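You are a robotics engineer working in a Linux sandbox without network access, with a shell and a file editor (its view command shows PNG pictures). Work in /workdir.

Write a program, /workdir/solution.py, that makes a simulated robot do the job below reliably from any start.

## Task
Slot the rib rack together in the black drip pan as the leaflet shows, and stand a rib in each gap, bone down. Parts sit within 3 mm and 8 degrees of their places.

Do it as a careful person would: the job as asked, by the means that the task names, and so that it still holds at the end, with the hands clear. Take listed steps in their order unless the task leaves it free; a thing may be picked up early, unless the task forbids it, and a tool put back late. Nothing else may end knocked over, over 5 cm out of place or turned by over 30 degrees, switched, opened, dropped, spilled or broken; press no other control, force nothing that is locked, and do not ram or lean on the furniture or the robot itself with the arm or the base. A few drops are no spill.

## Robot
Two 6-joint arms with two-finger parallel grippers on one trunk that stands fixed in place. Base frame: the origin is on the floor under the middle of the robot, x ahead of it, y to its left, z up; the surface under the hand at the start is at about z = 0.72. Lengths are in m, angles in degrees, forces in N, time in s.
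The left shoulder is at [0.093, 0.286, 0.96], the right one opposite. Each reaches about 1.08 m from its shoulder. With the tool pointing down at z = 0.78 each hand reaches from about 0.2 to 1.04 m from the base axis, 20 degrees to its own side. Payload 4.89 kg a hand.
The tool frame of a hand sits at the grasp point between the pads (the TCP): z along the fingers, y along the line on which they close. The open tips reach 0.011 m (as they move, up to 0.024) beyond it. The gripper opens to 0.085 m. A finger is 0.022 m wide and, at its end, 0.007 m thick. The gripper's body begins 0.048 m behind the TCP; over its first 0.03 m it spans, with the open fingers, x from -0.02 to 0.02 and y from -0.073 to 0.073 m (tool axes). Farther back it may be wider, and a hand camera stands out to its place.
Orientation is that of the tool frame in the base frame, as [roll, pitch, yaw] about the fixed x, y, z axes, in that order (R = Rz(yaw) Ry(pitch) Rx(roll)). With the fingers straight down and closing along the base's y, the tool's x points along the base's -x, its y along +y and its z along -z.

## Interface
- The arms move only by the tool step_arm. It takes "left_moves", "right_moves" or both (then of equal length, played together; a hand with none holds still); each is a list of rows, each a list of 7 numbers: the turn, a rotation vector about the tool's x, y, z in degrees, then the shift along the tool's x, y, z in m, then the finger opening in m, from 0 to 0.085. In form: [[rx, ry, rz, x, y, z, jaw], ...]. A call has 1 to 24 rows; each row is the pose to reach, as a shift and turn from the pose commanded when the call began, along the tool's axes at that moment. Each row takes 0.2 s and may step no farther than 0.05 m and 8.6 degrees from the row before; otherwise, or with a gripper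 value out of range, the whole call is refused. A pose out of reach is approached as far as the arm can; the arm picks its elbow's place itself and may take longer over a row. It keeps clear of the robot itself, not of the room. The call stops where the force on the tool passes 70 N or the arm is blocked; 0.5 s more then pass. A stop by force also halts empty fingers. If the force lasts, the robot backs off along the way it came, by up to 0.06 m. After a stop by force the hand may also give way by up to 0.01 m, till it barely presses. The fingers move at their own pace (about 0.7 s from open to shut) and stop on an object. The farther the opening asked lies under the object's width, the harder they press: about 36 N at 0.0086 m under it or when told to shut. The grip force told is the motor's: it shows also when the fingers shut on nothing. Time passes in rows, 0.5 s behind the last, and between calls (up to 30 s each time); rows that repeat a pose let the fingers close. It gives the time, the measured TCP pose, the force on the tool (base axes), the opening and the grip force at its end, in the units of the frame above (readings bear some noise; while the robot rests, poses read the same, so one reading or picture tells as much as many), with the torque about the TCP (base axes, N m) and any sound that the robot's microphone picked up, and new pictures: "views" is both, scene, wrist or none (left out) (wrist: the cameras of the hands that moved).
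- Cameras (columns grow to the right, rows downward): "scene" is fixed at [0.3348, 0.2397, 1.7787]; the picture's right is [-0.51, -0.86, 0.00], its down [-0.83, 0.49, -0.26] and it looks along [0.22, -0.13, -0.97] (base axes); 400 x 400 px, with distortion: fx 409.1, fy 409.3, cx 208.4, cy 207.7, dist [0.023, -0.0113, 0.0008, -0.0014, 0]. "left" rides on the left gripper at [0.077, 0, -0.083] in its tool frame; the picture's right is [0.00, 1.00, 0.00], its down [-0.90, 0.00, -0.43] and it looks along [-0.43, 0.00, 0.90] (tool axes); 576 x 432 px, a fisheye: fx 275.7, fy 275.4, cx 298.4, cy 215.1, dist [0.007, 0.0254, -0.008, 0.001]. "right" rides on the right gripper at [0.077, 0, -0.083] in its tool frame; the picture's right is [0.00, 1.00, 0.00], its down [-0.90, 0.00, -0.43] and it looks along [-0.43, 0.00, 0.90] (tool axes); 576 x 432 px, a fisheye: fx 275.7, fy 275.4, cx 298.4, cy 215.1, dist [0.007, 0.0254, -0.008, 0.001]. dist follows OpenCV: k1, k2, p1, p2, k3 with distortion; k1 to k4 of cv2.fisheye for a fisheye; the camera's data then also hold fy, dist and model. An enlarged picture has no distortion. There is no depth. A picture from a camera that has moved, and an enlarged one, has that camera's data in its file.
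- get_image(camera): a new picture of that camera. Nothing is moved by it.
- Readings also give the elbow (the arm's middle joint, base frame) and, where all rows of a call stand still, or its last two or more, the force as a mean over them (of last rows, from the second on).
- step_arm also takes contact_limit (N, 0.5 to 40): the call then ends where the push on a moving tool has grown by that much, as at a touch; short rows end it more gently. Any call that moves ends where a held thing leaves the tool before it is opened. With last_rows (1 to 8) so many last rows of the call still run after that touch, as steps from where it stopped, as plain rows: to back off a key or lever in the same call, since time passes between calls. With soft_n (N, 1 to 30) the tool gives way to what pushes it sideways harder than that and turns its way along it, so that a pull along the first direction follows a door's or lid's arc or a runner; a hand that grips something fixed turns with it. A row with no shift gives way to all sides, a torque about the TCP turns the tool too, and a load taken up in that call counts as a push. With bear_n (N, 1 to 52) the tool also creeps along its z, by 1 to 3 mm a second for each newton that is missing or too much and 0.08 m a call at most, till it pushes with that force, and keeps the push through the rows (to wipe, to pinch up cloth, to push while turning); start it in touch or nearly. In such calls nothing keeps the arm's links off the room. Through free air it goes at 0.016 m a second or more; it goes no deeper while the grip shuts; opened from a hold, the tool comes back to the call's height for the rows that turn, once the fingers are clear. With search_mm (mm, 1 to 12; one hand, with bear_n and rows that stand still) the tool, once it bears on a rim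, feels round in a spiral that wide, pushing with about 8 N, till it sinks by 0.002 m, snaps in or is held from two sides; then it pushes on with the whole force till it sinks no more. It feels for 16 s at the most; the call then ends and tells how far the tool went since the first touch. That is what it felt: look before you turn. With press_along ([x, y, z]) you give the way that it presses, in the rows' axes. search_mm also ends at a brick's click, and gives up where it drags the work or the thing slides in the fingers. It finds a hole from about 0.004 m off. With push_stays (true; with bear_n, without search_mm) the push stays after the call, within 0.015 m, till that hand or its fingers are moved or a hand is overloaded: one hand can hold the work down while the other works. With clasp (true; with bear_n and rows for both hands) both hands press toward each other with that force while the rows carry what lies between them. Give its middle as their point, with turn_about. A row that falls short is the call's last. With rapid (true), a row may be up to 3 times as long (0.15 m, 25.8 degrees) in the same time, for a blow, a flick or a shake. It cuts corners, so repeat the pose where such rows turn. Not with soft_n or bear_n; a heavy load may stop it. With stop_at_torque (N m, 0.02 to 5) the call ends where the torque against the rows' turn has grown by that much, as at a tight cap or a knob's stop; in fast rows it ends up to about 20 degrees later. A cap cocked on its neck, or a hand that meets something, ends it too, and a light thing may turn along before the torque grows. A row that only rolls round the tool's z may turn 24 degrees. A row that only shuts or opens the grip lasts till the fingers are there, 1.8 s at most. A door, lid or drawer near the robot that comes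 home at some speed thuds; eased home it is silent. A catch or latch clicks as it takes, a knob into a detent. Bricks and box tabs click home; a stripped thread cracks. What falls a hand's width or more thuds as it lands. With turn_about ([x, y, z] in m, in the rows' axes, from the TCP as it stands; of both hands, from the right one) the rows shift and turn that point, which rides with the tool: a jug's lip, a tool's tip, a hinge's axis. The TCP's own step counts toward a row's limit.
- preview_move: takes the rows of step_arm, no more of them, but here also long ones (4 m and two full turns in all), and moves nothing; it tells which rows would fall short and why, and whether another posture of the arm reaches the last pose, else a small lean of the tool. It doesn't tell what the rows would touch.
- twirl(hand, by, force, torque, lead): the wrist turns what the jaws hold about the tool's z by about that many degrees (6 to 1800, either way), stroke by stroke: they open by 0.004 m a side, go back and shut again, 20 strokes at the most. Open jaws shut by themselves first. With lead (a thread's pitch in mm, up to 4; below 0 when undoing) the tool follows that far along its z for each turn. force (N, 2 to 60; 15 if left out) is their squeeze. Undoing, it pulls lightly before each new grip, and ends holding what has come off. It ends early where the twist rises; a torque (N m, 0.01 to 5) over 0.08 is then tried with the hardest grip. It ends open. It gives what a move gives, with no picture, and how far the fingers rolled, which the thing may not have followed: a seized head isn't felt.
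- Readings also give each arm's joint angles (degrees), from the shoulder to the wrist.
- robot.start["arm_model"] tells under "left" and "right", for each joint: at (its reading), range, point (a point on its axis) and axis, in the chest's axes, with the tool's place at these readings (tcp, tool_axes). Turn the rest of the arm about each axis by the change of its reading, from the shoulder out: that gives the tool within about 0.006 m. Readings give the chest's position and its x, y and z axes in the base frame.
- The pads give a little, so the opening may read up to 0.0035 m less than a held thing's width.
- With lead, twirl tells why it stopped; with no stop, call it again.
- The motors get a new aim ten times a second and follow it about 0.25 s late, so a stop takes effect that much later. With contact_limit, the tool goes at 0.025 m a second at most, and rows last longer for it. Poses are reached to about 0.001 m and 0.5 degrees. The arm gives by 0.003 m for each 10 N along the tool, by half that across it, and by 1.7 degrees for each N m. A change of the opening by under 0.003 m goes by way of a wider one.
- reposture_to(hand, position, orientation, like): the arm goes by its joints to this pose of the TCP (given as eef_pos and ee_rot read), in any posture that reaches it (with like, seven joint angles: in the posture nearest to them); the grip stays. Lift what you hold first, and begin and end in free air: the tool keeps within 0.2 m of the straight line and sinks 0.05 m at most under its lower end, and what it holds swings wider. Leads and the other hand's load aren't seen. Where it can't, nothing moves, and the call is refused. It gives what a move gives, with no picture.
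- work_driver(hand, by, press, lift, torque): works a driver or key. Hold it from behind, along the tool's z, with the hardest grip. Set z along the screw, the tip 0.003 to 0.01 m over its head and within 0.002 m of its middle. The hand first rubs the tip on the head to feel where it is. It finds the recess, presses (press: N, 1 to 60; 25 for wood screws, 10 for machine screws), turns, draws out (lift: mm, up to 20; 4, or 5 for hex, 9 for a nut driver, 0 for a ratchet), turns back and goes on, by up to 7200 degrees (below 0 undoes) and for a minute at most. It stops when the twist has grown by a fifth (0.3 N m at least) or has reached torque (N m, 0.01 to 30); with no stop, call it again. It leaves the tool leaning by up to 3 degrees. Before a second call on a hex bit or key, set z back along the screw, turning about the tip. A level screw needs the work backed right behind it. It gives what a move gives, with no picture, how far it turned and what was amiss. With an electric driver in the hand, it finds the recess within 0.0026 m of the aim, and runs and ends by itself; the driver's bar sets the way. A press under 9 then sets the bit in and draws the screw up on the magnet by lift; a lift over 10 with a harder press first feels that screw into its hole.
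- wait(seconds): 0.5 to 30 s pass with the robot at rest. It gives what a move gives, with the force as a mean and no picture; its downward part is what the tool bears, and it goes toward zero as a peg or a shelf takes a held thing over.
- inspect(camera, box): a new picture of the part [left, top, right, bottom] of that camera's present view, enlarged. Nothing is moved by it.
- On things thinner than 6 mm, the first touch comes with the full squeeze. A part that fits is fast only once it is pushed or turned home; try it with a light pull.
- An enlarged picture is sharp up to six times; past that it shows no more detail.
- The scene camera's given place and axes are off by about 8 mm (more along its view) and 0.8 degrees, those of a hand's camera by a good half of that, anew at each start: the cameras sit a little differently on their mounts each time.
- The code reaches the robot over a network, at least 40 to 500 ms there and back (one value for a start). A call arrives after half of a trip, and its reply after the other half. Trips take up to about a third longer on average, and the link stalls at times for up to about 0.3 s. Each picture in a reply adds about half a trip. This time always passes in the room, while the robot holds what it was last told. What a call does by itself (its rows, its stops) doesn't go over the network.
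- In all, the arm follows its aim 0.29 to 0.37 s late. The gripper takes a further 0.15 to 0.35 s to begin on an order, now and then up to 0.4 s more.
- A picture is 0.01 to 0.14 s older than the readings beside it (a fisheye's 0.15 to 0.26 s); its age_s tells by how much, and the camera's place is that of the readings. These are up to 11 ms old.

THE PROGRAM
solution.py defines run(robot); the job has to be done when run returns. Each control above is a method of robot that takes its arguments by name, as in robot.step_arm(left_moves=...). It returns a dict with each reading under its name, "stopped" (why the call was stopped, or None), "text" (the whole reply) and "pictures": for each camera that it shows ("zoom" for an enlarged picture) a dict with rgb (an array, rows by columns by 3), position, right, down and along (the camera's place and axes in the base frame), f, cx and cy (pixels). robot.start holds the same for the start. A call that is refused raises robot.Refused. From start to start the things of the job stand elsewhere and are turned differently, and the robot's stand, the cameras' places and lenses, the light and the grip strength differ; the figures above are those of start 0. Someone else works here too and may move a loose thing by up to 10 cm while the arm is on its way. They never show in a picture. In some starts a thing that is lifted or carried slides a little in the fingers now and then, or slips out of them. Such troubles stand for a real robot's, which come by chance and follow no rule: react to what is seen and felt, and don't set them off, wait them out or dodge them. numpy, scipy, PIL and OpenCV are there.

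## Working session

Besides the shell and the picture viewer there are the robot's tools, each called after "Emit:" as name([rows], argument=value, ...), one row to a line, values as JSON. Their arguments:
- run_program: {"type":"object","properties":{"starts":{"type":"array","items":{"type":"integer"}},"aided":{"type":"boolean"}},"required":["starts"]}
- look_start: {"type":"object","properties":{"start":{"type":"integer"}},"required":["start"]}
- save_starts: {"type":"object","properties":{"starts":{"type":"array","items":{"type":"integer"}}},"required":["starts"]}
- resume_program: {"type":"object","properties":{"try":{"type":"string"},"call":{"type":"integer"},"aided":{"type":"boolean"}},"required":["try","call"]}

Start 0 reads:
clock: 0.0
left_eef_pos: [0.5575, 0.4036, 1.0107]
left_ee_rot: [-180.0, 0.0, 180.0]
left_force: [0.2, 0.0, 0.2]
left_torque: [0.02, -0.01, 0.01]
left_width: 0.0854
left_grasp_force: 0.1
left_joint angles: [-13.7, 1.4, 0.0, 108.3, 109.7, 90.0, -13.7]
left_elbow: [0.0715, 0.4166, 1.3845]
right_eef_pos: [0.5467, -0.1238, 1.0115]
right_ee_rot: [-180.0, 0.0, 180.0]
right_force: [0.4, 0.3, -0.1]
right_torque: [0.0, -0.01, 0.02]
right_width: 0.0852
right_grasp_force: 0.2
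right_joint angles: [17.7, 11.1, 0.0, 97.3, 108.4, 90.0, 17.7]
right_elbow: [0.1391, -0.3869, 1.3778]
chest position: [0.0, -0.0001, 0.96]
chest axes: [[1.0, 0.0, 0.0], [0.0, 1.0, 0.0], [0.0, 0.0, 1.0]]
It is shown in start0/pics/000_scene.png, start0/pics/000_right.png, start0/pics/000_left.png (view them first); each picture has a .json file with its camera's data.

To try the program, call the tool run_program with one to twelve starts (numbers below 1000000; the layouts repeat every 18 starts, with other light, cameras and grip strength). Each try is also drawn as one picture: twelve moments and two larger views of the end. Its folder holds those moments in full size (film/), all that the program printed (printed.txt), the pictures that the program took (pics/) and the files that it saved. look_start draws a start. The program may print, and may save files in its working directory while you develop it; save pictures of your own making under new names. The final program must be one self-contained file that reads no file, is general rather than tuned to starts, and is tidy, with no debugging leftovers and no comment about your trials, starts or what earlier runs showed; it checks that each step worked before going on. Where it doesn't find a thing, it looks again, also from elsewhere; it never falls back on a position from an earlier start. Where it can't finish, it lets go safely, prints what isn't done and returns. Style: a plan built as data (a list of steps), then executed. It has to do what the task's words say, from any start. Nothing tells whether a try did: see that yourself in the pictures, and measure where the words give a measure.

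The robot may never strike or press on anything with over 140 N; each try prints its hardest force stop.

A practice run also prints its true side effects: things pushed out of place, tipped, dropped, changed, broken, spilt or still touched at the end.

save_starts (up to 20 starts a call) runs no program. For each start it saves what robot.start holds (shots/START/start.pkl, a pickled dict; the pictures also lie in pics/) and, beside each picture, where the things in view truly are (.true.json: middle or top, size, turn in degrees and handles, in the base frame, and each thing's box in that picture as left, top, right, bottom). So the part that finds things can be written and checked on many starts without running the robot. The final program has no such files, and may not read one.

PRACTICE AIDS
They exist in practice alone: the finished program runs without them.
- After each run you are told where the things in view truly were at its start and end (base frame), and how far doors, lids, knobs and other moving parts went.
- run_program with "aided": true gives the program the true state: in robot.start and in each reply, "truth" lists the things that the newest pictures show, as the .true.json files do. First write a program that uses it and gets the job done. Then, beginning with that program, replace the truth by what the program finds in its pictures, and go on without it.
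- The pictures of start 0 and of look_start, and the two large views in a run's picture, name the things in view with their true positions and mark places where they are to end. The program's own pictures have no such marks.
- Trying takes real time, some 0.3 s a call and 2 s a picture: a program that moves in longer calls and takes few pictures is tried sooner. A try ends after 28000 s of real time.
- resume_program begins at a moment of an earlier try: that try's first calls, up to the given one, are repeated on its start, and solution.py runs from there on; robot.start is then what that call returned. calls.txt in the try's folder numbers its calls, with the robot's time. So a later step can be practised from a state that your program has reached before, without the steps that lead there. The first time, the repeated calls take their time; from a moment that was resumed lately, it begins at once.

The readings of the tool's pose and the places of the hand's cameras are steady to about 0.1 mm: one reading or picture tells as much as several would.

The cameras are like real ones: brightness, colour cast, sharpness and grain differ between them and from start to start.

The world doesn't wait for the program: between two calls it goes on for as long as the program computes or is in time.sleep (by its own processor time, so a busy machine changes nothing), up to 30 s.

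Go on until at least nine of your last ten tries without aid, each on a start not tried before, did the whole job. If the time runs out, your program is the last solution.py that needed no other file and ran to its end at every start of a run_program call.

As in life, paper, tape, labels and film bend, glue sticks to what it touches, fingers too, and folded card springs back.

```bash
cd /workdir; ls -laR . | head -50; cat start0/pics/*.json; nproc; free -g; python3 -c "import cv2, scipy, numpy; print(cv2.__version__, scipy.__version__, numpy.__version__)"; pip list 2>/dev/null
```

```text
.:
total 16
drwxr-xr-x  4 agent agent 4096 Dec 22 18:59 .
drwxr-xr-x 22 root  root  4096 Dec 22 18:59 ..
drwxr-xr-x  2 agent agent 4096 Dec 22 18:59 pics
drwxr-xr-x  3 agent agent 4096 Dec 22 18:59 start0

./pics:
total 8
drwxr-xr-x 2 agent agent 4096 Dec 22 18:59 .
drwxr-xr-x 4 agent agent 4096 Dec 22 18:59 ..

./start0:
total 12
drwxr-xr-x 3 agent agent 4096 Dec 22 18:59 .
drwxr-xr-x 4 agent agent 4096 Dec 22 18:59 ..
drwxr-xr-x 2 agent agent 4096 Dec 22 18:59 pics

./start0/pics:
total 940
drwxr-xr-x 2 agent agent   4096 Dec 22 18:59 .
drwxr-xr-x 3 agent agent   4096 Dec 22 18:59 ..
-rw-r--r-- 1 agent agent    270 Jan  1  1970 000_left.json
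-rw-r--r-- 1 agent agent 337290 Jan  1  1970 000_left.png
-rw-r--r-- 1 agent agent    267 Jan  1  1970 000_right.json
-rw-r--r-- 1 agent agent 332911 Jan  1  1970 000_right.png
-rw-r--r-- 1 agent agent    276 Jan  1  1970 000_scene.json
-rw-r--r-- 1 agent agent 263505 Jan  1  1970 000_scene.png
{"position": [0.4815, 0.4035, 1.0931], "right": [-0.0019, 1.0, -0.0012], "down": [0.9022, 0.0022, 0.4314], "along": [0.4314, -0.0002, -0.9022], "f": 275.7, "cx": 298.4, "cy": 215.1, "fy": 275.4, "dist": [0.007, 0.0254, -0.008, 0.001], "model": "fisheye", "age_s": 0.223}{"position": [0.4703, -0.1245, 1.0942], "right": [-0.0017, 1.0, -0.0008], "down": [0.9021, 0.0019, 0.4316], "along": [0.4316, 0.0, -0.9021], "f": 275.7, "cx": 298.4, "cy": 215.1, "fy": 275.4, "dist": [0.007, 0.0254, -0.008, 0.001], "model": "fisheye", "age_s": 0.225}{"position": [0.3348, 0.2397, 1.7787], "right": [-0.5114, -0.8593, 0.0], "down": [-0.8302, 0.4941, -0.2582], "along": [0.2218, -0.132, -0.9661], "f": 409.1, "cx": 208.4, "cy": 207.7, "fy": 409.3, "dist": [0.023, -0.0113, 0.0008, -0.0014, 0], "model": "radial", "age_s": 0.045}2
               total        used        free      shared  buff/cache   available
Mem:               3           0           3           0           0           3
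Swap:              0           0           0
4.12.0 1.16.1 2.3.5
```

View /workdir/start0/pics/000_scene.png

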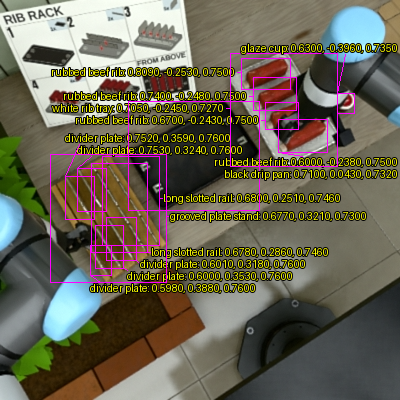

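View /workdir/start0/pics/000_right.png

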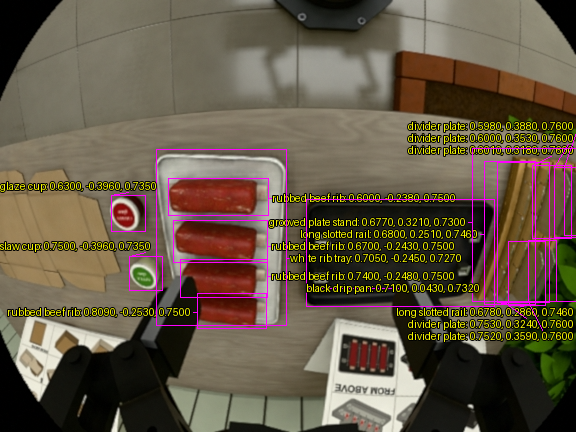

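View /workdir/start0/pics/000_left.png

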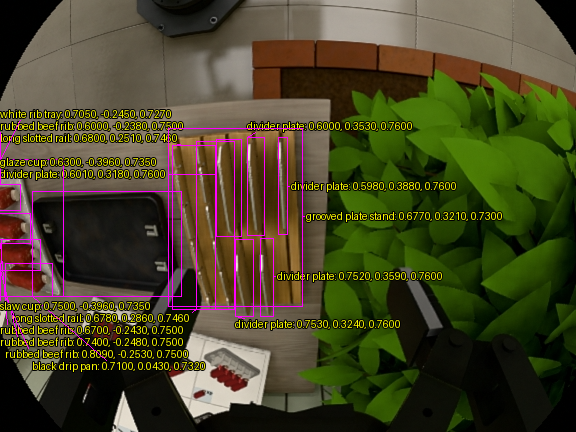

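Emit:
save_starts(starts=[0,1,2,3,4,5,6,7,8,9,10,11,12,13,14,15,16,17])

```text
shots/0: start.pkl, pics/000_scene.true.json, pics/000_right.true.json, pics/000_left.true.json
shots/1: start.pkl, pics/000_scene.true.json, pics/000_right.true.json, pics/000_left.true.json
shots/2: start.pkl, pics/000_scene.true.json, pics/000_right.true.json, pics/000_left.true.json
shots/3: start.pkl, pics/000_scene.true.json, pics/000_right.true.json, pics/000_left.true.json
shots/4: start.pkl, pics/000_scene.true.json, pics/000_right.true.json, pics/000_left.true.json
shots/5: start.pkl, pics/000_scene.true.json, pics/000_right.true.json, pics/000_left.true.json
shots/6: start.pkl, pics/000_scene.true.json, pics/000_right.true.json, pics/000_left.true.json
shots/7: start.pkl, pics/000_scene.true.json, pics/000_right.true.json, pics/000_left.true.json
shots/8: start.pkl, pics/000_scene.true.json, pics/000_right.true.json, pics/000_left.true.json
shots/9: start.pkl, pics/000_scene.true.json, pics/000_right.true.json, pics/000_left.true.json
shots/10: start.pkl, pics/000_scene.true.json, pics/000_right.true.json, pics/000_left.true.json
shots/11: start.pkl, pics/000_scene.true.json, pics/000_right.true.json, pics/000_left.true.json
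shots/12: start.pkl, pics/000_scene.true.json, pics/000_right.true.json, pics/000_left.true.json
shots/13: start.pkl, pics/000_scene.true.json, pics/000_right.true.json, pics/000_left.true.json
shots/14: start.pkl, pics/000_scene.true.json, pics/000_right.true.json, pics/000_left.true.json
shots/15: start.pkl, pics/000_scene.true.json, pics/000_right.true.json, pics/000_left.true.json
shots/16: start.pkl, pics/000_scene.true.json, pics/000_right.true.json, pics/000_left.true.json
shots/17: start.pkl, pics/000_scene.true.json, pics/000_right.true.json, pics/000_left.true.json
```

Emit:
look_start(start=1)

```text
clock: 0.0
left_eef_pos: [0.527, 0.2768, 1.0208]
left_ee_rot: [-180.0, 0.0, -180.0]
left_force: [-0.9, 0.6, -1.1]
left_torque: [0.03, 0.0, 0.0]
left_width: 0.0852
left_grasp_force: 0.0
left_joint angles: [1.1, -0.4, 0.0, 108.5, 108.2, 90.0, 1.1]
left_elbow: [0.0551, 0.4135, 1.3842]
right_eef_pos: [0.5805, -0.1798, 1.0485]
right_ee_rot: [180.0, 0.0, -180.0]
right_force: [-0.5, 0.4, 0.0]
right_torque: [0.0, -0.02, -0.01]
right_width: 0.0851
right_grasp_force: 0.1
right_joint angles: [11.2, 10.2, 0.0, 92.8, 102.9, 90.0, 11.2]
right_elbow: [0.1314, -0.3973, 1.3788]
chest position: [0.0002, 0.0, 0.9602]
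chest axes: [[1.0, 0.0, 0.0], [0.0, 1.0, 0.0], [0.0, 0.0, 1.0]]
pictures: runs/002_start1/pics/000_scene.png, runs/002_start1/pics/000_right.png, runs/002_start1/pics/000_left.png
```

```bash
cd /workdir; ls shots/0 shots/0/pics; cat shots/0/pics/000_scene.true.json; echo; python3 -c "
import pickle
s=pickle.load(open('shots/0/start.pkl','rb'))
for k,v in s.items():
    if k=='pictures':
        for c,p in v.items(): print(c,{a:(b if a!='rgb' else b.shape) for a,b in p.items()})
    else: print(k,':',v)
"
```

```text
shots/0:
pics
start.pkl

shots/0/pics:
000_left.json
000_left.png
000_left.true.json
000_right.json
000_right.png
000_right.true.json
000_scene.json
000_scene.png
000_scene.true.json
{"time_s": 0.0, "things": [{"name": "long slotted rail", "centre": [0.68, 0.251, 0.746], "size": [0.27, 0.003, 0.036], "yaw": 2.0, "tilt": 0, "foot_top_z": [0.728, 0.764], "box": [102, 156, 159, 245]}, {"name": "long slotted rail", "centre": [0.678, 0.286, 0.746], "size": [0.27, 0.003, 0.036], "yaw": 2.0, "tilt": 0, "foot_top_z": [0.728, 0.764], "box": [91, 163, 147, 252]}, {"name": "divider plate", "centre": [0.601, 0.318, 0.76], "size": [0.12, 0.003, 0.064], "yaw": 2.0, "tilt": 0, "foot_top_z": [0.728, 0.792], "box": [106, 217, 136, 260]}, {"name": "divider plate", "centre": [0.753, 0.324, 0.76], "size": [0.12, 0.003, 0.064], "yaw": 2.0, "tilt": 0, "foot_top_z": [0.728, 0.792], "box": [77, 168, 106, 211]}, {"name": "divider plate", "centre": [0.6, 0.353, 0.76], "size": [0.12, 0.003, 0.064], "yaw": 2.0, "tilt": 0, "foot_top_z": [0.728, 0.792], "box": [95, 225, 123, 268]}, {"name": "divider plate", "centre": [0.752, 0.359, 0.76], "size": [0.12, 0.003, 0.064], "yaw": 2.0, "tilt": 0, "foot_top_z": [0.728, 0.792], "box": [65, 176, 94, 219]}, {"name": "divider plate", "centre": [0.598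, 0.388, 0.76], "size": [0.12, 0.003, 0.064], "yaw": 2.0, "tilt": 0, "foot_top_z": [0.728, 0.792], "box": [90, 245, 111, 275]}, {"name": "rubbed beef rib", "centre": [0.6, -0.238, 0.75], "size": [0.144, 0.038, 0.052], "yaw": -92.0, "tilt": 0, "foot_top_z": [0.724, 0.776], "box": [278, 119, 327, 152]}, {"name": "rubbed beef rib", "centre": [0.67, -0.243, 0.75], "size": [0.144, 0.038, 0.052], "yaw": -97.0, "tilt": 0, "foot_top_z": [0.724, 0.776], "box": [265, 102, 298, 129]}, {"name": "rubbed beef rib", "centre": [0.74, -0.248, 0.75], "size": [0.144, 0.038, 0.052], "yaw": -93.0, "tilt": 0, "foot_top_z": [0.724, 0.776], "box": [253, 77, 296, 110]}, {"name": "rubbed beef rib", "centre": [0.809, -0.253, 0.75], "size": [0.144, 0.038, 0.052], "yaw": -96.0, "tilt": 0, "foot_top_z": [0.724, 0.776], "box": [241, 58, 290, 89]}, {"name": "grooved plate stand", "centre": [0.677, 0.321, 0.73], "size": [0.174, 0.29, 0.021], "yaw": -88.0, "tilt": 0, "foot_top_z": [0.72, 0.741], "box": [50, 154, 166, 282]}, {"name": "white rib tray", "centre": [0.705, -0.245, 0.727], "size": [0.19, 0.31, 0.014], "yaw": -94.0, "tilt": 0, "foot_top_z": [0.72, 0.734], "box": [230, 53, 337, 166]}, {"name": "black drip pan", "centre": [0.71, 0.043, 0.732], "size": [0.31, 0.19, 0.024], "yaw": -90.0, "tilt": 0, "foot_top_z": [0.72, 0.744], "box": [128, 101, 259, 210]}, {"name": "glaze cup", "centre": [0.63, -0.396, 0.735], "size": [0.054, 0.054, 0.03], "yaw": -90.0, "tilt": 0, "foot_top_z": [0.72, 0.75], "box": [337, 93, 354, 113]}, {"name": "slaw cup", "centre": [0.75, -0.396, 0.735], "size": [0.054, 0.054, 0.03], "yaw": -90.0, "tilt": 0, "foot_top_z": [0.72, 0.75]}]}
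stopped : None
text : clock: 0.0
left_eef_pos: [0.5575, 0.4036, 1.0107]
left_ee_rot: [-180.0, 0.0, 180.0]
left_force: [0.2, 0.0, 0.2]
left_torque: [0.02, -0.01, 0.01]
left_width: 0.0854
left_grasp_force: 0.1
left_joint angles: [-13.7, 1.4, 0.0, 108.3, 109.7, 90.0, -13.7]
left_elbow: [0.0715, 0.4166, 1.3845]
right_eef_pos: [0.5467, -0.1238, 1.0115]
right_ee_rot: [-180.0, 0.0, 180.0]
right_force: [0.4, 0.3, -0.1]
right_torque: [0.0, -0.01, 0.02]
right_width: 0.0852
right_grasp_force: 0.2
right_joint angles: [17.7, 11.1, 0.0, 97.3, 108.4, 90.0, 17.7]
right_elbow: [0.1391, -0.3869, 1.3778]
chest position: [0.0, -0.0001, 0.96]
chest axes: [[1.0, 0.0, 0.0], [0.0, 1.0, 0.0], [0.0, 0.0, 1.0]]
clock : 0.0
left_eef_pos : [0.5575, 0.4036, 1.0107]
left_ee_rot : [-180.0, 0.0, 180.0]
left_force : [0.2, 0.0, 0.2]
left_torque : [0.02, -0.01, 0.01]
left_width : 0.0854
left_grasp_force : 0.1
left_joint angles : [-13.7, 1.4, 0.0, 108.3, 109.7, 90.0, -13.7]
left_elbow : [0.0715, 0.4166, 1.3845]
right_eef_pos : [0.5467, -0.1238, 1.0115]
right_ee_rot : [-180.0, 0.0, 180.0]
right_force : [0.4, 0.3, -0.1]
right_torque : [0.0, -0.01, 0.02]
right_width : 0.0852
right_grasp_force : 0.2
right_joint angles : [17.7, 11.1, 0.0, 97.3, 108.4, 90.0, 17.7]
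right_elbow : [0.1391, -0.3869, 1.3778]
chest position : [0.0, -0.0001, 0.96]
chest axes : [[1.0, 0.0, 0.0], [0.0, 1.0, 0.0], [0.0, 0.0, 1.0]]
scene {'position': array([0.3348, 0.2397, 1.7787]), 'right': array([-0.5114, -0.8593,  0.    ]), 'down': array([-0.8302,  0.4941, -0.2582]), 'along': array([ 0.2218, -0.132 , -0.9661]), 'f': 409.1, 'cx': 208.4, 'cy': 207.7, 'fy': 409.3, 'dist': array([ 0.023 , -0.0113,  0.0008, -0.0014,  0.    ]), 'model': 'radial', 'age_s': 0.045, 'rgb': (400, 400, 3)}
right {'position': array([ 0.4703, -0.1245,  1.0942]), 'right': array([-1.7e-03,  1.0e+00, -8.0e-04]), 'down': array([0.9021, 0.0019, 0.4316]), 'along': array([ 0.4316,  0.    , -0.9021]), 'f': 275.7, 'cx': 298.4, 'cy': 215.1, 'fy': 275.4, 'dist': array([ 0.007 ,  0.0254, -0.008 ,  0.001 ]), 'model': 'fisheye', 'age_s': 0.225, 'rgb': (432, 576, 3)}
left {'position': array([0.4815, 0.4035, 1.0931]), 'right': array([-0.0019,  1.    , -0.0012]), 'down': array([0.9022, 0.0022, 0.4314]), 'along': array([ 4.314e-01, -2.000e-04, -9.022e-01]), 'f': 275.7, 'cx': 298.4, 'cy': 215.1, 'fy': 275.4, 'dist': array([ 0.007 ,  0.0254, -0.008 ,  0.001 ]), 'model': 'fisheye', 'age_s': 0.223, 'rgb': (432, 576, 3)}
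arm_model : {'left': {'at': [-13.71, 1.43, 0.0, 108.27, 109.69, 90.0, -13.71], 'range': [[-170.0, 170.0], [-95.0, 112.0], [0.0, 0.0], [2.0, 164.0], [-66.0, 273.0], [-170.0, 170.0], [-175.0, 175.0]], 'point': [[0.06, 0.42, 0.0], [0.0927, 0.2859, 0.0], [0.0927, 0.2859, 0.0], [0.0719, 0.4157, 0.4249], [0.4305, 0.5032, 0.2928], [0.4606, 0.3798, 0.2928], [0.5577, 0.4035, 0.1928]], 'axis': [[0.0, 0.0, -1.0], [-0.237, 0.9715, 0.0], [0.0, 0.0, 0.0], [-0.237, 0.9715, 0.0], [0.237, -0.9715, 0.0], [0.9715, 0.237, 0.0], [0.0, 0.0, 1.0]], 'slides': [False, False, False, False, False, False, False], 'tcp': [0.5577, 0.4035, 0.0507], 'tool_axes': [[-1.0, 0.0, 0.0], [0.0, 1.0, 0.0], [0.0, 0.0, -1.0]]}, 'right': {'at': [17.72, 11.08, 0.0, 97.31, 108.41, 89.98, 17.72], 'range': [[-170.0, 170.0], [-95.0, 112.0], [0.0, 0.0], [2.0, 164.0], [-66.0, 273.0], [-170.0, 170.0], [-175.0, 175.0]], 'point': [[0.06, -0.42, 0.0], [0.018, -0.2885, 0.0], [0.018, -0.2885, 0.0], [0.1357, -0.3885, 0.4171], [0.49, -0.2753, 0.2934], [0.4514, -0.1543, 0.2934], [0.5466, -0.1238, 0.1935]], 'axis': [[0.0, 0.0, 1.0], [-0.3043, 0.9526, 0.0], [0.0, 0.0, 0.0], [-0.3043, 0.9526, 0.0], [0.3043, -0.9526, 0.0], [-0.9526, -0.3043, -0.0004], [0.0003, 0.0005, -1.0]], 'slides': [False, False, False, False, False, False, False], 'tcp': [0.5467, -0.1237, 0.0514], 'tool_axes': [[-1.0, 0.0001, -0.0003], [0.0001, 1.0, 0.0005], [0.0003, 0.0005, -1.0]]}}
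```

```bash
cd /workdir; python3 -c "
from PIL import Image
ims=[Image.open(f'shots/{i}/pics/000_scene.png') for i in range(18)]
for j in range(2):
    W=Image.new('RGB',(1200,1200))
    for i in range(9): W.paste(ims[j*9+i],((i%3)*400,(i//3)*400))
    W.save(f'pics/scenes{j}.png')
"
```

```text
(no output)
```

View /workdir/pics/scenes0.png

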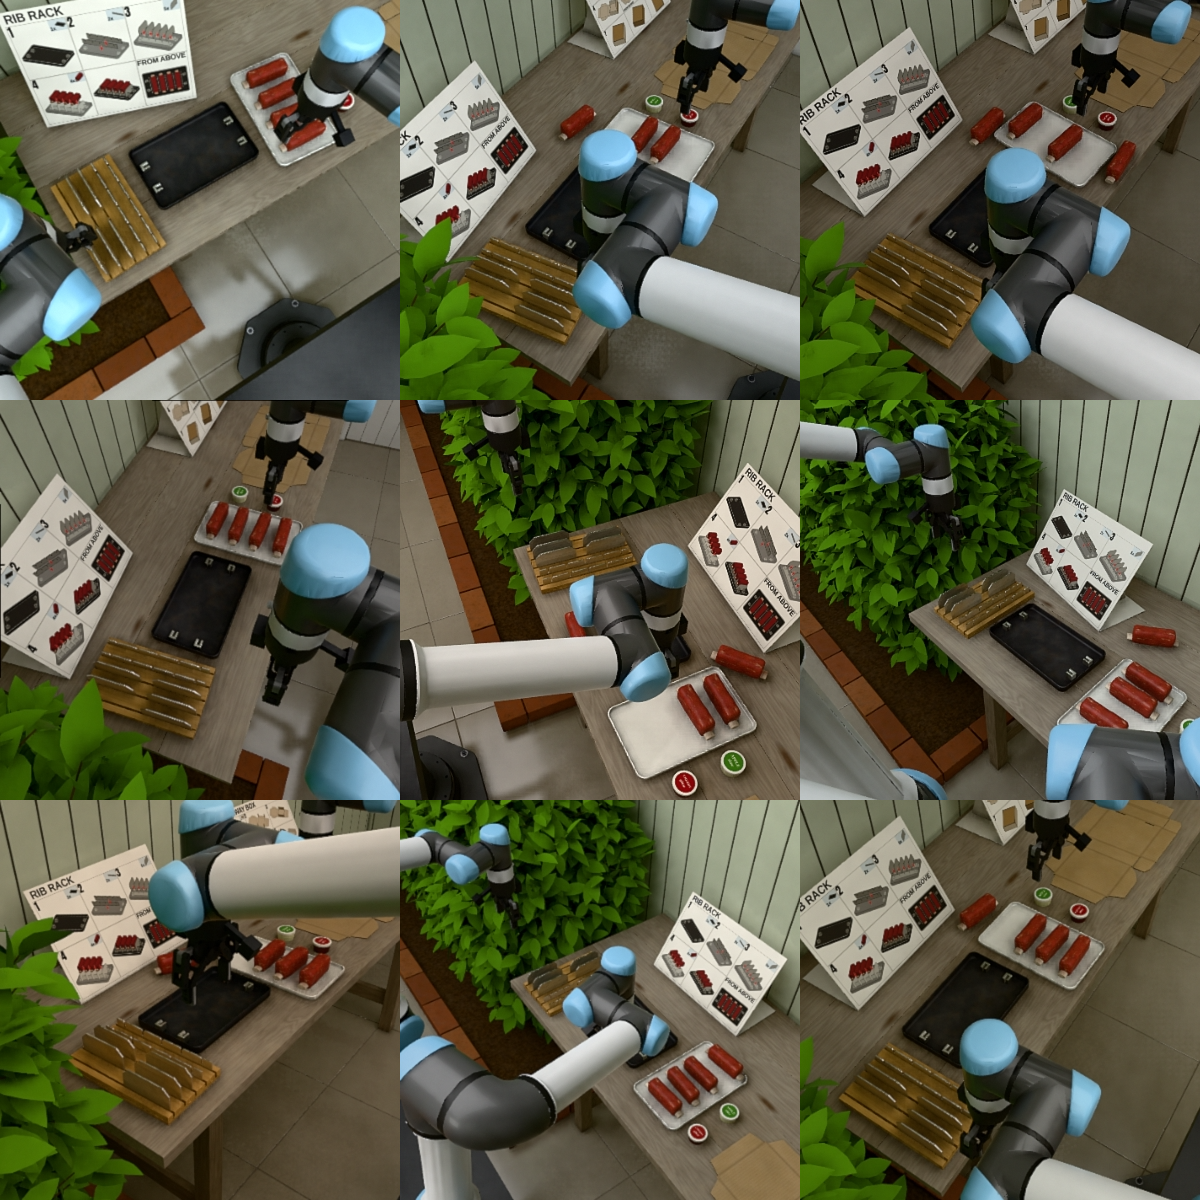

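View /workdir/pics/scenes1.png

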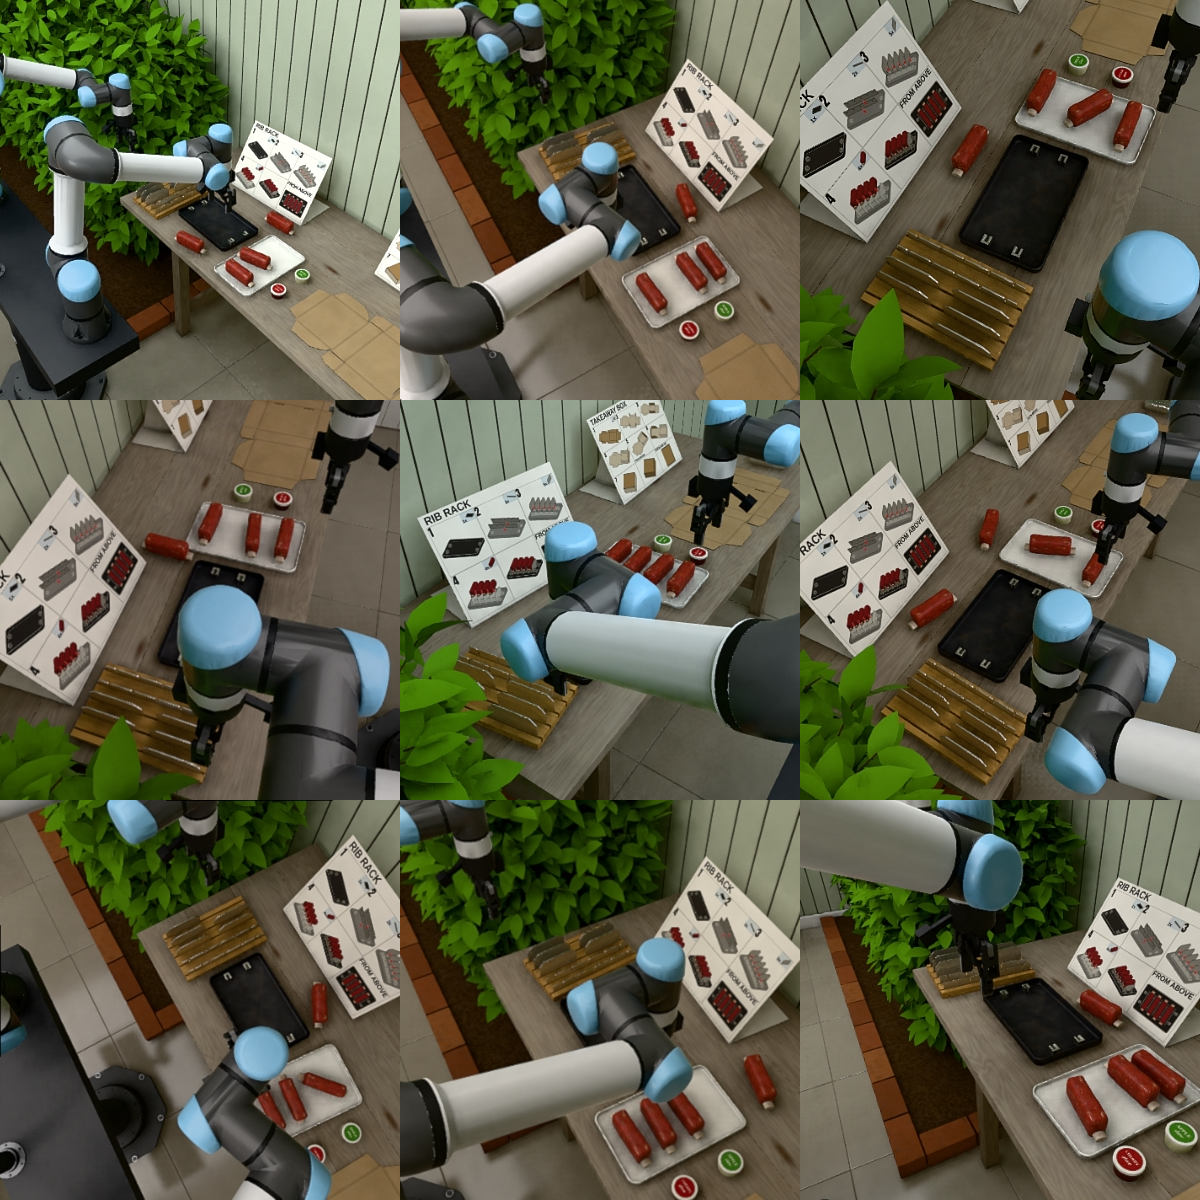

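```bash
cd /workdir; cat > tab.py <<'E'
import json,pickle,glob
for i in range(18):
    T={}
    for f in glob.glob(f'shots/{i}/pics/*.true.json'):
        for t in json.load(open(f))['things']:
            T[(t['name'],tuple(t['centre']))]=t
    s=pickle.load(open(f'shots/{i}/start.pkl','rb'))
    print('---',i,s['left_eef_pos'],s['right_eef_pos'],'scene',s['pictures']['scene']['position'],s['pictures']['scene']['f'], s['pictures']['left']['f'],s['pictures']['right']['f'])
    nd=0
    for k in sorted(T):
        t=T[k]
        if t['name']=='divider plate': nd+=1; 
        if t['name'] in('divider plate','long slotted rail') and i>1: continue
        if 'cup' in t['name']: continue
        print('   ',t['name'],t['centre'],t['size'],t['yaw'],t['tilt'],{a:b for a,b in t.items() if a not in('name','centre','size','yaw','tilt','foot_top_z','box')})
E
python3 tab.py
```

```text
--- 0 [0.5575, 0.4036, 1.0107] [0.5467, -0.1238, 1.0115] scene [0.3348 0.2397 1.7787] 409.1 275.7 275.7
    black drip pan [0.71, 0.043, 0.732] [0.31, 0.19, 0.024] -90.0 0 {}
    divider plate [0.598, 0.388, 0.76] [0.12, 0.003, 0.064] 2.0 0 {}
    divider plate [0.6, 0.353, 0.76] [0.12, 0.003, 0.064] 2.0 0 {}
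    divider plate [0.601, 0.318, 0.76] [0.12, 0.003, 0.064] 2.0 0 {}
    divider plate [0.752, 0.359, 0.76] [0.12, 0.003, 0.064] 2.0 0 {}
    divider plate [0.753, 0.324, 0.76] [0.12, 0.003, 0.064] 2.0 0 {}
    grooved plate stand [0.677, 0.321, 0.73] [0.174, 0.29, 0.021] -88.0 0 {}
    long slotted rail [0.678, 0.286, 0.746] [0.27, 0.003, 0.036] 2.0 0 {}
    long slotted rail [0.68, 0.251, 0.746] [0.27, 0.003, 0.036] 2.0 0 {}
    rubbed beef rib [0.6, -0.238, 0.75] [0.144, 0.038, 0.052] -92.0 0 {}
    rubbed beef rib [0.67, -0.243, 0.75] [0.144, 0.038, 0.052] -97.0 0 {}
    rubbed beef rib [0.74, -0.248, 0.75] [0.144, 0.038, 0.052] -93.0 0 {}
    rubbed beef rib [0.809, -0.253, 0.75] [0.144, 0.038, 0.052] -96.0 0 {}
    white rib tray [0.705, -0.245, 0.727] [0.19, 0.31, 0.014] -94.0 0 {}
--- 1 [0.527, 0.2768, 1.0208] [0.5805, -0.1798, 1.0485] scene [0.2705 0.696  1.814 ] 515.9 275.7 275.7
    black drip pan [0.76, -0.007, 0.732] [0.31, 0.19, 0.024] -90.0 0 {}
    divider plate [0.665, 0.333, 0.76] [0.12, 0.003, 0.064] 8.0 0 {}
    divider plate [0.669, 0.298, 0.76] [0.12, 0.003, 0.064] 8.0 0 {}
    divider plate [0.674, 0.264, 0.76] [0.12, 0.003, 0.064] 8.0 0 {}
    divider plate [0.82, 0.318, 0.76] [0.12, 0.003, 0.064] 8.0 0 {}
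    divider plate [0.825, 0.284, 0.76] [0.12, 0.003, 0.064] 8.0 0 {}
    grooved plate stand [0.749, 0.274, 0.73] [0.174, 0.29, 0.021] -82.0 0 {}
    long slotted rail [0.754, 0.239, 0.746] [0.27, 0.003, 0.036] 8.0 0 {}
    long slotted rail [0.758, 0.204, 0.746] [0.27, 0.003, 0.036] 8.0 0 {}
    rubbed beef rib [0.594, -0.134, 0.746] [0.144, 0.038, 0.052] -112.0 0 {}
    rubbed beef rib [0.684, -0.3, 0.75] [0.144, 0.038, 0.052] -93.0 0 {}
    rubbed beef rib [0.754, -0.3, 0.75] [0.144, 0.038, 0.052] -89.0 0 {}
    rubbed beef rib [0.951, -0.247, 0.746] [0.144, 0.038, 0.052] 82.0 0 {}
    white rib tray [0.719, -0.3, 0.727] [0.19, 0.31, 0.014] -90.0 0 {}
--- 2 [0.4814, 0.2871, 1.0573] [0.6306, -0.2211, 1.0113] scene [0.2259 0.642  1.8527] 550.7 275.7 275.7
    black drip pan [0.76, -0.007, 0.732] [0.31, 0.19, 0.024] -90.0 0 {}
    grooved plate stand [0.768, 0.279, 0.73] [0.174, 0.29, 0.021] -84.0 0 {}
    rubbed beef rib [0.569, -0.327, 0.746] [0.144, 0.038, 0.052] -85.0 0 {}
    rubbed beef rib [0.727, -0.294, 0.75] [0.144, 0.038, 0.052] -96.0 0 {}
    rubbed beef rib [0.867, -0.302, 0.75] [0.144, 0.038, 0.052] -95.0 0 {}
    rubbed beef rib [0.946, -0.226, 0.746] [0.144, 0.038, 0.052] -90.0 0 {}
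    white rib tray [0.762, -0.296, 0.727] [0.19, 0.31, 0.014] -93.0 0 {}
--- 3 [0.525, 0.1961, 1.0313] [0.6594, -0.2906, 0.9681] scene [0.5547 0.4432 1.5886] 360.2 275.7 275.7
    black drip pan [0.76, -0.057, 0.732] [0.31, 0.19, 0.024] -90.0 0 {}Traceback (most recent call last):
  File "/workdir/tab.py", line 15, in <module>
    print('   ',t['name'],t['centre'],t['size'],t['yaw'],t['tilt'],{a:b for a,b in t.items() if a not in('name','centre','size','yaw','tilt','foot_top_z','box')})
                                      ~^^^^^^^^
KeyError: 'size'
```

View /workdir/runs/002_start1/pics/000_left.png

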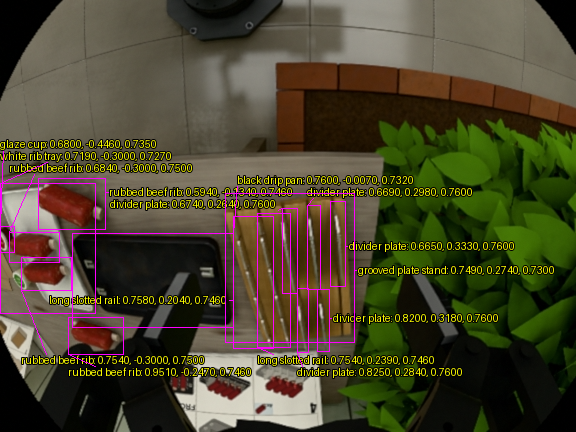

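```bash
cd /workdir; sed -i "s/t\['size'\],t\['yaw'\],t\['tilt'\]/t.get('size'),t.get('yaw'),t.get('tilt')/" tab.py; python3 tab.py | tail -n +40
```

```text
    black drip pan [0.76, -0.057, 0.732] [0.31, 0.19, 0.024] -90.0 0 {}
    brown takeaway box lid flap [0.74, -0.593, 0.721] None None None {'handles': [[0.74, -0.578, 0.721]], 'moves': 'turns', 'axis': [1.0, 0.0, 0.0], 'pivot': [0.74, -0.615, 0.721], 'now': 0.0, 'shut_open': [90.0, 0.0]}
    rubbed beef rib [0.616, -0.351, 0.75] [0.144, 0.038, 0.052] -87.0 0 {}
    rubbed beef rib [0.686, -0.35, 0.75] [0.144, 0.038, 0.052] -92.0 0 {}
    rubbed beef rib [0.756, -0.349, 0.75] [0.144, 0.038, 0.052] -88.0 0 {}
    rubbed beef rib [0.826, -0.348, 0.75] [0.144, 0.038, 0.052] -91.0 0 {}
    white rib tray [0.721, -0.35, 0.727] [0.19, 0.31, 0.014] -89.0 0 {}
--- 4 [0.5556, 0.235, 1.0626] [0.6776, -0.3152, 0.9773] scene [ 0.3773 -0.8049  1.8897] 536.1 275.7 275.7
    black drip pan [0.76, -0.057, 0.732] [0.31, 0.19, 0.024] -90.0 0 {}
    grooved plate stand [0.715, 0.223, 0.73] [0.174, 0.29, 0.021] -93.0 0 {}
    rubbed beef rib [0.605, -0.036, 0.746] [0.144, 0.038, 0.052] 85.0 0 {}
    rubbed beef rib [0.783, -0.352, 0.75] [0.144, 0.038, 0.052] -87.0 0 {}
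    rubbed beef rib [0.853, -0.35, 0.75] [0.144, 0.038, 0.052] -90.0 0 {}
    rubbed beef rib [0.951, -0.276, 0.746] [0.144, 0.038, 0.052] 131.0 0 {}
    white rib tray [0.748, -0.353, 0.727] [0.19, 0.31, 0.014] -88.0 0 {}
--- 5 [0.6505, 0.2373, 1.0002] [0.3958, -0.6023, 0.974] scene [ 0.1337 -0.6173  1.5791] 404.9 275.7 275.7
    black drip pan [0.76, -0.057, 0.732] [0.31, 0.19, 0.024] -90.0 0 {}
    brown takeaway box left back ear [0.617, -0.805, 0.721] None None None {'handles': [[0.628, -0.782, 0.721]], 'moves': 'turns', 'axis': [1.0, 0.0, 0.0], 'pivot': [0.616, -0.834, 0.721], 'now': 0.0, 'shut_open': [90.0, 0.0]}
    brown takeaway box left lid wing [0.627, -0.693, 0.721] None None None {'handles': [[0.611, -0.681, 0.721]], 'moves': 'turns', 'axis': [0.0, 1.0, 0.0], 'pivot': [0.648, -0.696, 0.721], 'now': 0.0, 'shut_open': [90.0, 0.0]}
    grooved plate stand [0.753, 0.211, 0.73] [0.174, 0.29, 0.021] -89.0 0 {}
    rubbed beef rib [0.668, -0.338, 0.75] [0.144, 0.038, 0.052] -85.0 0 {}
    rubbed beef rib [0.772, -0.349, 0.75] [0.144, 0.038, 0.052] -87.0 0 {}
    rubbed beef rib [0.842, -0.346, 0.75] [0.144, 0.038, 0.052] -90.0 0 {}
    rubbed beef rib [1.002, -0.261, 0.746] [0.144, 0.038, 0.052] 125.0 0 {}
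--- 6 [0.5454, 0.261, 1.017] [0.6325, -0.2393, 0.9842] scene [0.0682 0.8679 1.5253] 550.7 275.7 275.7
    black drip pan [0.76, -0.007, 0.732] [0.31, 0.19, 0.024] -90.0 0 {}
    grooved plate stand [0.731, 0.255, 0.73] [0.174, 0.29, 0.021] -88.0 0 {}
    rubbed beef rib [0.617, -0.289, 0.75] [0.144, 0.038, 0.052] -87.0 0 {}
    rubbed beef rib [0.687, -0.288, 0.75] [0.144, 0.038, 0.052] -92.0 0 {}
    rubbed beef rib [0.757, -0.287, 0.75] [0.144, 0.038, 0.052] -88.0 0 {}
    rubbed beef rib [0.944, -0.115, 0.746] [0.144, 0.038, 0.052] 68.0 0 {}
    white rib tray [0.722, -0.288, 0.727] [0.19, 0.31, 0.014] -89.0 0 {}
--- 7 [0.5438, 0.4499, 1.035] [0.5456, -0.1276, 1.0174] scene [ 0.009  -0.8251  2.1119] 550.7 275.7 275.7
    black drip pan [0.76, 0.093, 0.732] [0.31, 0.19, 0.024] -90.0 0 {}
    grooved plate stand [0.712, 0.36, 0.73] [0.174, 0.29, 0.021] -89.0 0 {}
    rubbed beef rib [0.677, -0.202, 0.75] [0.144, 0.038, 0.052] -87.0 0 {}
    rubbed beef rib [0.747, -0.201, 0.75] [0.144, 0.038, 0.052] -92.0 0 {}
    rubbed beef rib [0.817, -0.2, 0.75] [0.144, 0.038, 0.052] -88.0 0 {}
    rubbed beef rib [0.911, -0.208, 0.75] [0.144, 0.038, 0.052] -85.0 0 {}
    white rib tray [0.782, -0.201, 0.727] [0.19, 0.31, 0.014] -89.0 0 {}
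--- 8 [0.4659, 0.3116, 0.9757] [0.7075, -0.278, 1.0217] scene [0.2387 0.6308 1.8979] 550.7 275.7 275.7
    brown takeaway box lid flap [0.74, -0.543, 0.721] None None None {'handles': [[0.74, -0.528, 0.721]], 'moves': 'turns', 'axis': [1.0, 0.0, 0.0], 'pivot': [0.74, -0.565, 0.721], 'now': 0.0, 'shut_open': [90.0, 0.0]}
    grooved plate stand [0.71, 0.273, 0.73] [0.174, 0.29, 0.021] -90.0 0 {}
    rubbed beef rib [0.61, -0.293, 0.75] [0.144, 0.038, 0.052] -89.0 0 {}
    rubbed beef rib [0.68, -0.294, 0.75] [0.144, 0.038, 0.052] -94.0 0 {}
    rubbed beef rib [0.75, -0.296, 0.75] [0.144, 0.038, 0.052] -90.0 0 {}
    rubbed beef rib [0.922, -0.288, 0.746] [0.144, 0.038, 0.052] -100.0 0 {}
    white rib tray [0.715, -0.295, 0.727] [0.19, 0.31, 0.014] -91.0 0 {}
--- 9 [0.5797, 0.1663, 0.9879] [0.614, -0.3935, 1.0056] scene [-0.3561 -1.5649  2.1619] 550.7 275.7 275.7
    black drip pan [0.76, -0.207, 0.732] [0.31, 0.19, 0.024] -90.0 0 {}
    grooved plate stand [0.719, 0.059, 0.73] [0.174, 0.29, 0.021] -88.0 0 {}
    rubbed beef rib [0.589, -0.25, 0.746] [0.144, 0.038, 0.052] -76.0 0 {}
    rubbed beef rib [0.626, -0.498, 0.75] [0.144, 0.038, 0.052] -87.0 0 {}
    rubbed beef rib [0.721, -0.477, 0.75] [0.144, 0.038, 0.052] -72.0 0 {}
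    rubbed beef rib [0.946, -0.381, 0.746] [0.144, 0.038, 0.052] 96.0 0 {}
    white rib tray [0.731, -0.497, 0.727] [0.19, 0.31, 0.014] -89.0 0 {}
--- 10 [0.6393, 0.4339, 0.9695] [0.5427, -0.1403, 1.0112] scene [ 0.1665 -0.7985  2.1872] 550.7 275.7 275.7
    black drip pan [0.76, 0.043, 0.732] [0.31, 0.19, 0.024] -90.0 0 {}
    grooved plate stand [0.747, 0.319, 0.73] [0.174, 0.29, 0.021] -93.0 0 {}
    rubbed beef rib [0.649, -0.249, 0.75] [0.144, 0.038, 0.052] -88.0 0 {}
    rubbed beef rib [0.789, -0.25, 0.75] [0.144, 0.038, 0.052] -89.0 0 {}
    rubbed beef rib [0.859, -0.25, 0.75] [0.144, 0.038, 0.052] -92.0 0 {}
    rubbed beef rib [0.923, -0.029, 0.746] [0.144, 0.038, 0.052] -106.0 0 {}
    white rib tray [0.754, -0.249, 0.727] [0.19, 0.31, 0.014] -90.0 0 {}
--- 11 [0.519, 0.2115, 0.9561] [0.5553, -0.2437, 1.0234] scene [0.558  0.4032 1.6041] 467.1 275.7 275.7
    black drip pan [0.76, -0.107, 0.732] [0.31, 0.19, 0.024] -90.0 0 {}
    grooved plate stand [0.814, 0.16, 0.73] [0.174, 0.29, 0.021] -93.0 0 {}
    rubbed beef rib [0.618, -0.386, 0.75] [0.144, 0.038, 0.052] -89.0 0 {}
    rubbed beef rib [0.719, -0.401, 0.75] [0.144, 0.038, 0.052] 59.0 0 {}
    rubbed beef rib [0.848, -0.406, 0.75] [0.144, 0.038, 0.052] 91.0 0 {}
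    rubbed beef rib [0.931, -0.172, 0.746] [0.144, 0.038, 0.052] -91.0 0 {}
    white rib tray [0.723, -0.389, 0.727] [0.19, 0.31, 0.014] -91.0 0 {}
--- 12 [0.6579, 0.3245, 1.0073] [0.5681, -0.1833, 1.0256] scene [0.5998 0.5085 1.6183] 421.8 275.7 275.7
    black drip pan [0.76, -0.007, 0.732] [0.31, 0.19, 0.024] -90.0 0 {}
    grooved plate stand [0.814, 0.277, 0.73] [0.174, 0.29, 0.021] -92.0 0 {}
    rubbed beef rib [0.645, -0.292, 0.75] [0.144, 0.038, 0.052] -88.0 0 {}
    rubbed beef rib [0.73, -0.286, 0.75] [0.144, 0.038, 0.052] 99.0 0 {}
    rubbed beef rib [0.855, -0.292, 0.75] [0.144, 0.038, 0.052] -92.0 0 {}
    rubbed beef rib [0.943, -0.175, 0.746] [0.144, 0.038, 0.052] -2.0 0 {}
    white rib tray [0.75, -0.292, 0.727] [0.19, 0.31, 0.014] -90.0 0 {}
--- 13 [0.5279, 0.1882, 0.9556] [0.5152, -0.3063, 0.9938] scene [0.1101 0.7044 1.6812] 550.7 275.7 275.7
    black drip pan [0.71, -0.107, 0.732] [0.31, 0.19, 0.024] -90.0 0 {}
    grooved plate stand [0.756, 0.172, 0.73] [0.174, 0.29, 0.021] -82.0 0 {}
    rubbed beef rib [0.614, -0.406, 0.75] [0.144, 0.038, 0.052] -87.0 0 {}
    rubbed beef rib [0.684, -0.404, 0.75] [0.144, 0.038, 0.052] -92.0 0 {}
    rubbed beef rib [0.754, -0.403, 0.75] [0.144, 0.038, 0.052] -88.0 0 {}
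    rubbed beef rib [0.824, -0.401, 0.75] [0.144, 0.038, 0.052] -91.0 0 {}
    white rib tray [0.719, -0.404, 0.727] [0.19, 0.31, 0.014] -89.0 0 {}
--- 14 [0.4802, 0.289, 0.9904] [0.5465, -0.1249, 1.0089] scene [0.3066 0.7217 1.8588] 550.7 275.7 275.7
    black drip pan [0.76, -0.007, 0.732] [0.31, 0.19, 0.024] -90.0 0 {}
    grooved plate stand [0.711, 0.271, 0.73] [0.174, 0.29, 0.021] -94.0 0 {}
    rubbed beef rib [0.627, -0.296, 0.75] [0.144, 0.038, 0.052] -88.0 0 {}
    rubbed beef rib [0.77, -0.302, 0.75] [0.144, 0.038, 0.052] 23.0 0 {}
    rubbed beef rib [0.929, 0.049, 0.746] [0.144, 0.038, 0.052] 73.0 0 {}
    rubbed beef rib [0.959, -0.281, 0.746] [0.144, 0.038, 0.052] 109.0 0 {}
    white rib tray [0.732, -0.296, 0.727] [0.19, 0.31, 0.014] -90.0 0 {}
--- 15 [0.6939, 0.3678, 1.0389] [0.5542, -0.0837, 1.0002] scene [ 0.4668 -0.088   1.7765] 343.9 275.7 275.7
    black drip pan [0.71, 0.043, 0.732] [0.31, 0.19, 0.024] -90.0 0 {}
    grooved plate stand [0.704, 0.307, 0.73] [0.174, 0.29, 0.021] -90.0 0 {}
    rubbed beef rib [0.584, -0.232, 0.75] [0.144, 0.038, 0.052] -93.0 0 {}
    rubbed beef rib [0.654, -0.238, 0.75] [0.144, 0.038, 0.052] -98.0 0 {}
    rubbed beef rib [0.753, -0.248, 0.75] [0.144, 0.038, 0.052] -49.0 0 {}
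    rubbed beef rib [0.875, -0.04, 0.746] [0.144, 0.038, 0.052] -121.0 0 {}
    white rib tray [0.688, -0.241, 0.727] [0.19, 0.31, 0.014] -95.0 0 {}
--- 16 [0.5645, 0.2772, 1.026] [0.6924, -0.2606, 0.9763] scene [ 0.334 -0.737  1.856] 529.8 275.7 275.7
    black drip pan [0.76, -0.007, 0.732] [0.31, 0.19, 0.024] -90.0 0 {}
    grooved plate stand [0.798, 0.265, 0.73] [0.174, 0.29, 0.021] -85.0 0 {}
    rubbed beef rib [0.64, -0.293, 0.75] [0.144, 0.038, 0.052] -89.0 0 {}
    rubbed beef rib [0.71, -0.294, 0.75] [0.144, 0.038, 0.052] -94.0 0 {}
    rubbed beef rib [0.78, -0.294, 0.75] [0.144, 0.038, 0.052] -90.0 0 {}
    rubbed beef rib [0.989, -0.312, 0.746] [0.144, 0.038, 0.052] -107.0 0 {}
    white rib tray [0.745, -0.294, 0.727] [0.19, 0.31, 0.014] -91.0 0 {}
--- 17 [0.5878, 0.2999, 1.0433] [0.5446, -0.1336, 0.9777] scene [ 0.3233 -0.7248  1.3617] 401.2 275.7 275.7
    black drip pan [0.76, -0.007, 0.732] [0.31, 0.19, 0.024] -90.0 0 {}
    grooved plate stand [0.72, 0.277, 0.73] [0.174, 0.29, 0.021] -93.0 0 {}
    rubbed beef rib [0.684, -0.316, 0.75] [0.144, 0.038, 0.052] -101.0 0 {}
    rubbed beef rib [0.808, -0.305, 0.75] [0.144, 0.038, 0.052] -88.0 0 {}
    rubbed beef rib [0.865, -0.315, 0.75] [0.144, 0.038, 0.052] 95.0 0 {}
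    rubbed beef rib [0.913, -0.062, 0.746] [0.144, 0.038, 0.052] 101.0 0 {}
    white rib tray [0.773, -0.306, 0.727] [0.19, 0.31, 0.014] -89.0 0 {}
```

```bash
mkdir -p /workdir/dev; cd /workdir; cat > dev/base.py <<'E'
import numpy as np, cv2, pickle, time
from scipy.spatial.transform import Rotation as Rot
from PIL import Image

def Rz(a): return Rot.from_euler('z',a,degrees=True).as_matrix()
def Ry(a): return Rot.from_euler('y',a,degrees=True).as_matrix()
def Rx(a): return Rot.from_euler('x',a,degrees=True).as_matrix()
DOWN=np.diag([-1.,1,-1])
def down(yaw=0,pitch=0): return Rz(yaw)@DOWN@Ry(pitch)

class Arm:
    def __init__(s,robot,side):
        s.r=robot; s.side=side; st=robot.start
        s.p=np.array(st[side+'_eef_pos']); s.R=Rot.from_euler('xyz',st[side+'_ee_rot'],degrees=True).as_matrix(); s.jaw=min(0.085,st[side+'_width'])
        s.last=st
    def rows(s,p,R,jaw,step=0.045,turn=8.0):
        dp=s.R.T@(np.array(p)-s.p); rv=Rot.from_matrix(s.R.T@R).as_rotvec(degrees=True)
        n=int(max(1,np.ceil(np.linalg.norm(dp)/step),np.ceil(np.linalg.norm(rv)/turn)))
        return n,rv,dp
    def go(s,p=None,R=None,jaw=None,step=0.045,turn=8.0,hold=0,**kw):
        p=s.p if p is None else np.array(p,float); R=s.R if R is None else R; jaw=s.jaw if jaw is None else jaw
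        while True:
            n,rv,dp=s.rows(p,R,jaw,step,turn)
            m=min(n,24-hold)
            rows=[[*(rv*k/n),*(dp*k/n),jaw] for k in range(1,m+1)]
            if m==n: rows+=[rows[-1]]*hold
            out=s.r.step_arm(**{s.side+'_moves':[list(map(float,r)) for r in rows]},**kw)
            s.last=out; s.jaw=jaw
            if out['stopped']:
                s.p,s.R=s.meas(); return out
            s.p=s.p+s.R@(dp*m/n); s.R=s.R@Rot.from_rotvec(rv*m/n,degrees=True).as_matrix()
            if m==n: return out
    def meas(s):
        return np.array(s.last[s.side+'_eef_pos']),Rot.from_euler('xyz',s.last[s.side+'_ee_rot'],degrees=True).as_matrix()
def keep(name,pic,out=None):
    d=dict(pic); 
    if out is not None: d['read']={k:v for k,v in out.items() if k!='pictures'}
    pickle.dump(d,open(name+'.pkl','wb'))
E
cat > dev/e1.py <<'E'
def run(robot):
    L=Arm(robot,'left'); R=Arm(robot,'right')
    o=R.go([0.5,-0.4,1.05]); print(o['text'])
    o=L.go([0.80,0.14,1.0],down(0,-20)); print(o['text'])
    o=robot.get_image(camera='left'); print(o['text'])
    for box in ([150,150,450,375],[200,200,300,275],[300,200,400,275]):
        o=robot.inspect(camera='left',box=box); print(o['text'], {k:(v if k!='rgb' else v.shape) for k,v in o['pictures']['zoom'].items()})
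    o=robot.inspect(camera='scene',box=[0,0,200,130])
    o=robot.inspect(camera='scene',box=[0,0,100,70])
    o=robot.inspect(camera='scene',box=[100,0,200,70])
    o=robot.inspect(camera='scene',box=[0,60,100,130])
    o=robot.inspect(camera='scene',box=[100,50,200,120])
    o=robot.inspect(camera='scene',box=[120,95,265,215])
    o=L.go([0.72,0.043,0.92],down(0,0),views='wrist')
    o=robot.inspect(camera='left',box=[100,60,500,360])
    o=L.go([0.68,0.32,0.92],down(0,0),views='wrist')
    o=robot.inspect(camera='left',box=[100,60,500,360])
    o=L.go([0.68,0.2,0.92],down(90,0),views='wrist'); print(o['text'])
    o=robot.inspect(camera='left',box=[100,60,500,360])
E
cat dev/base.py dev/e1.py > solution.py
```

```text
(no output)
```

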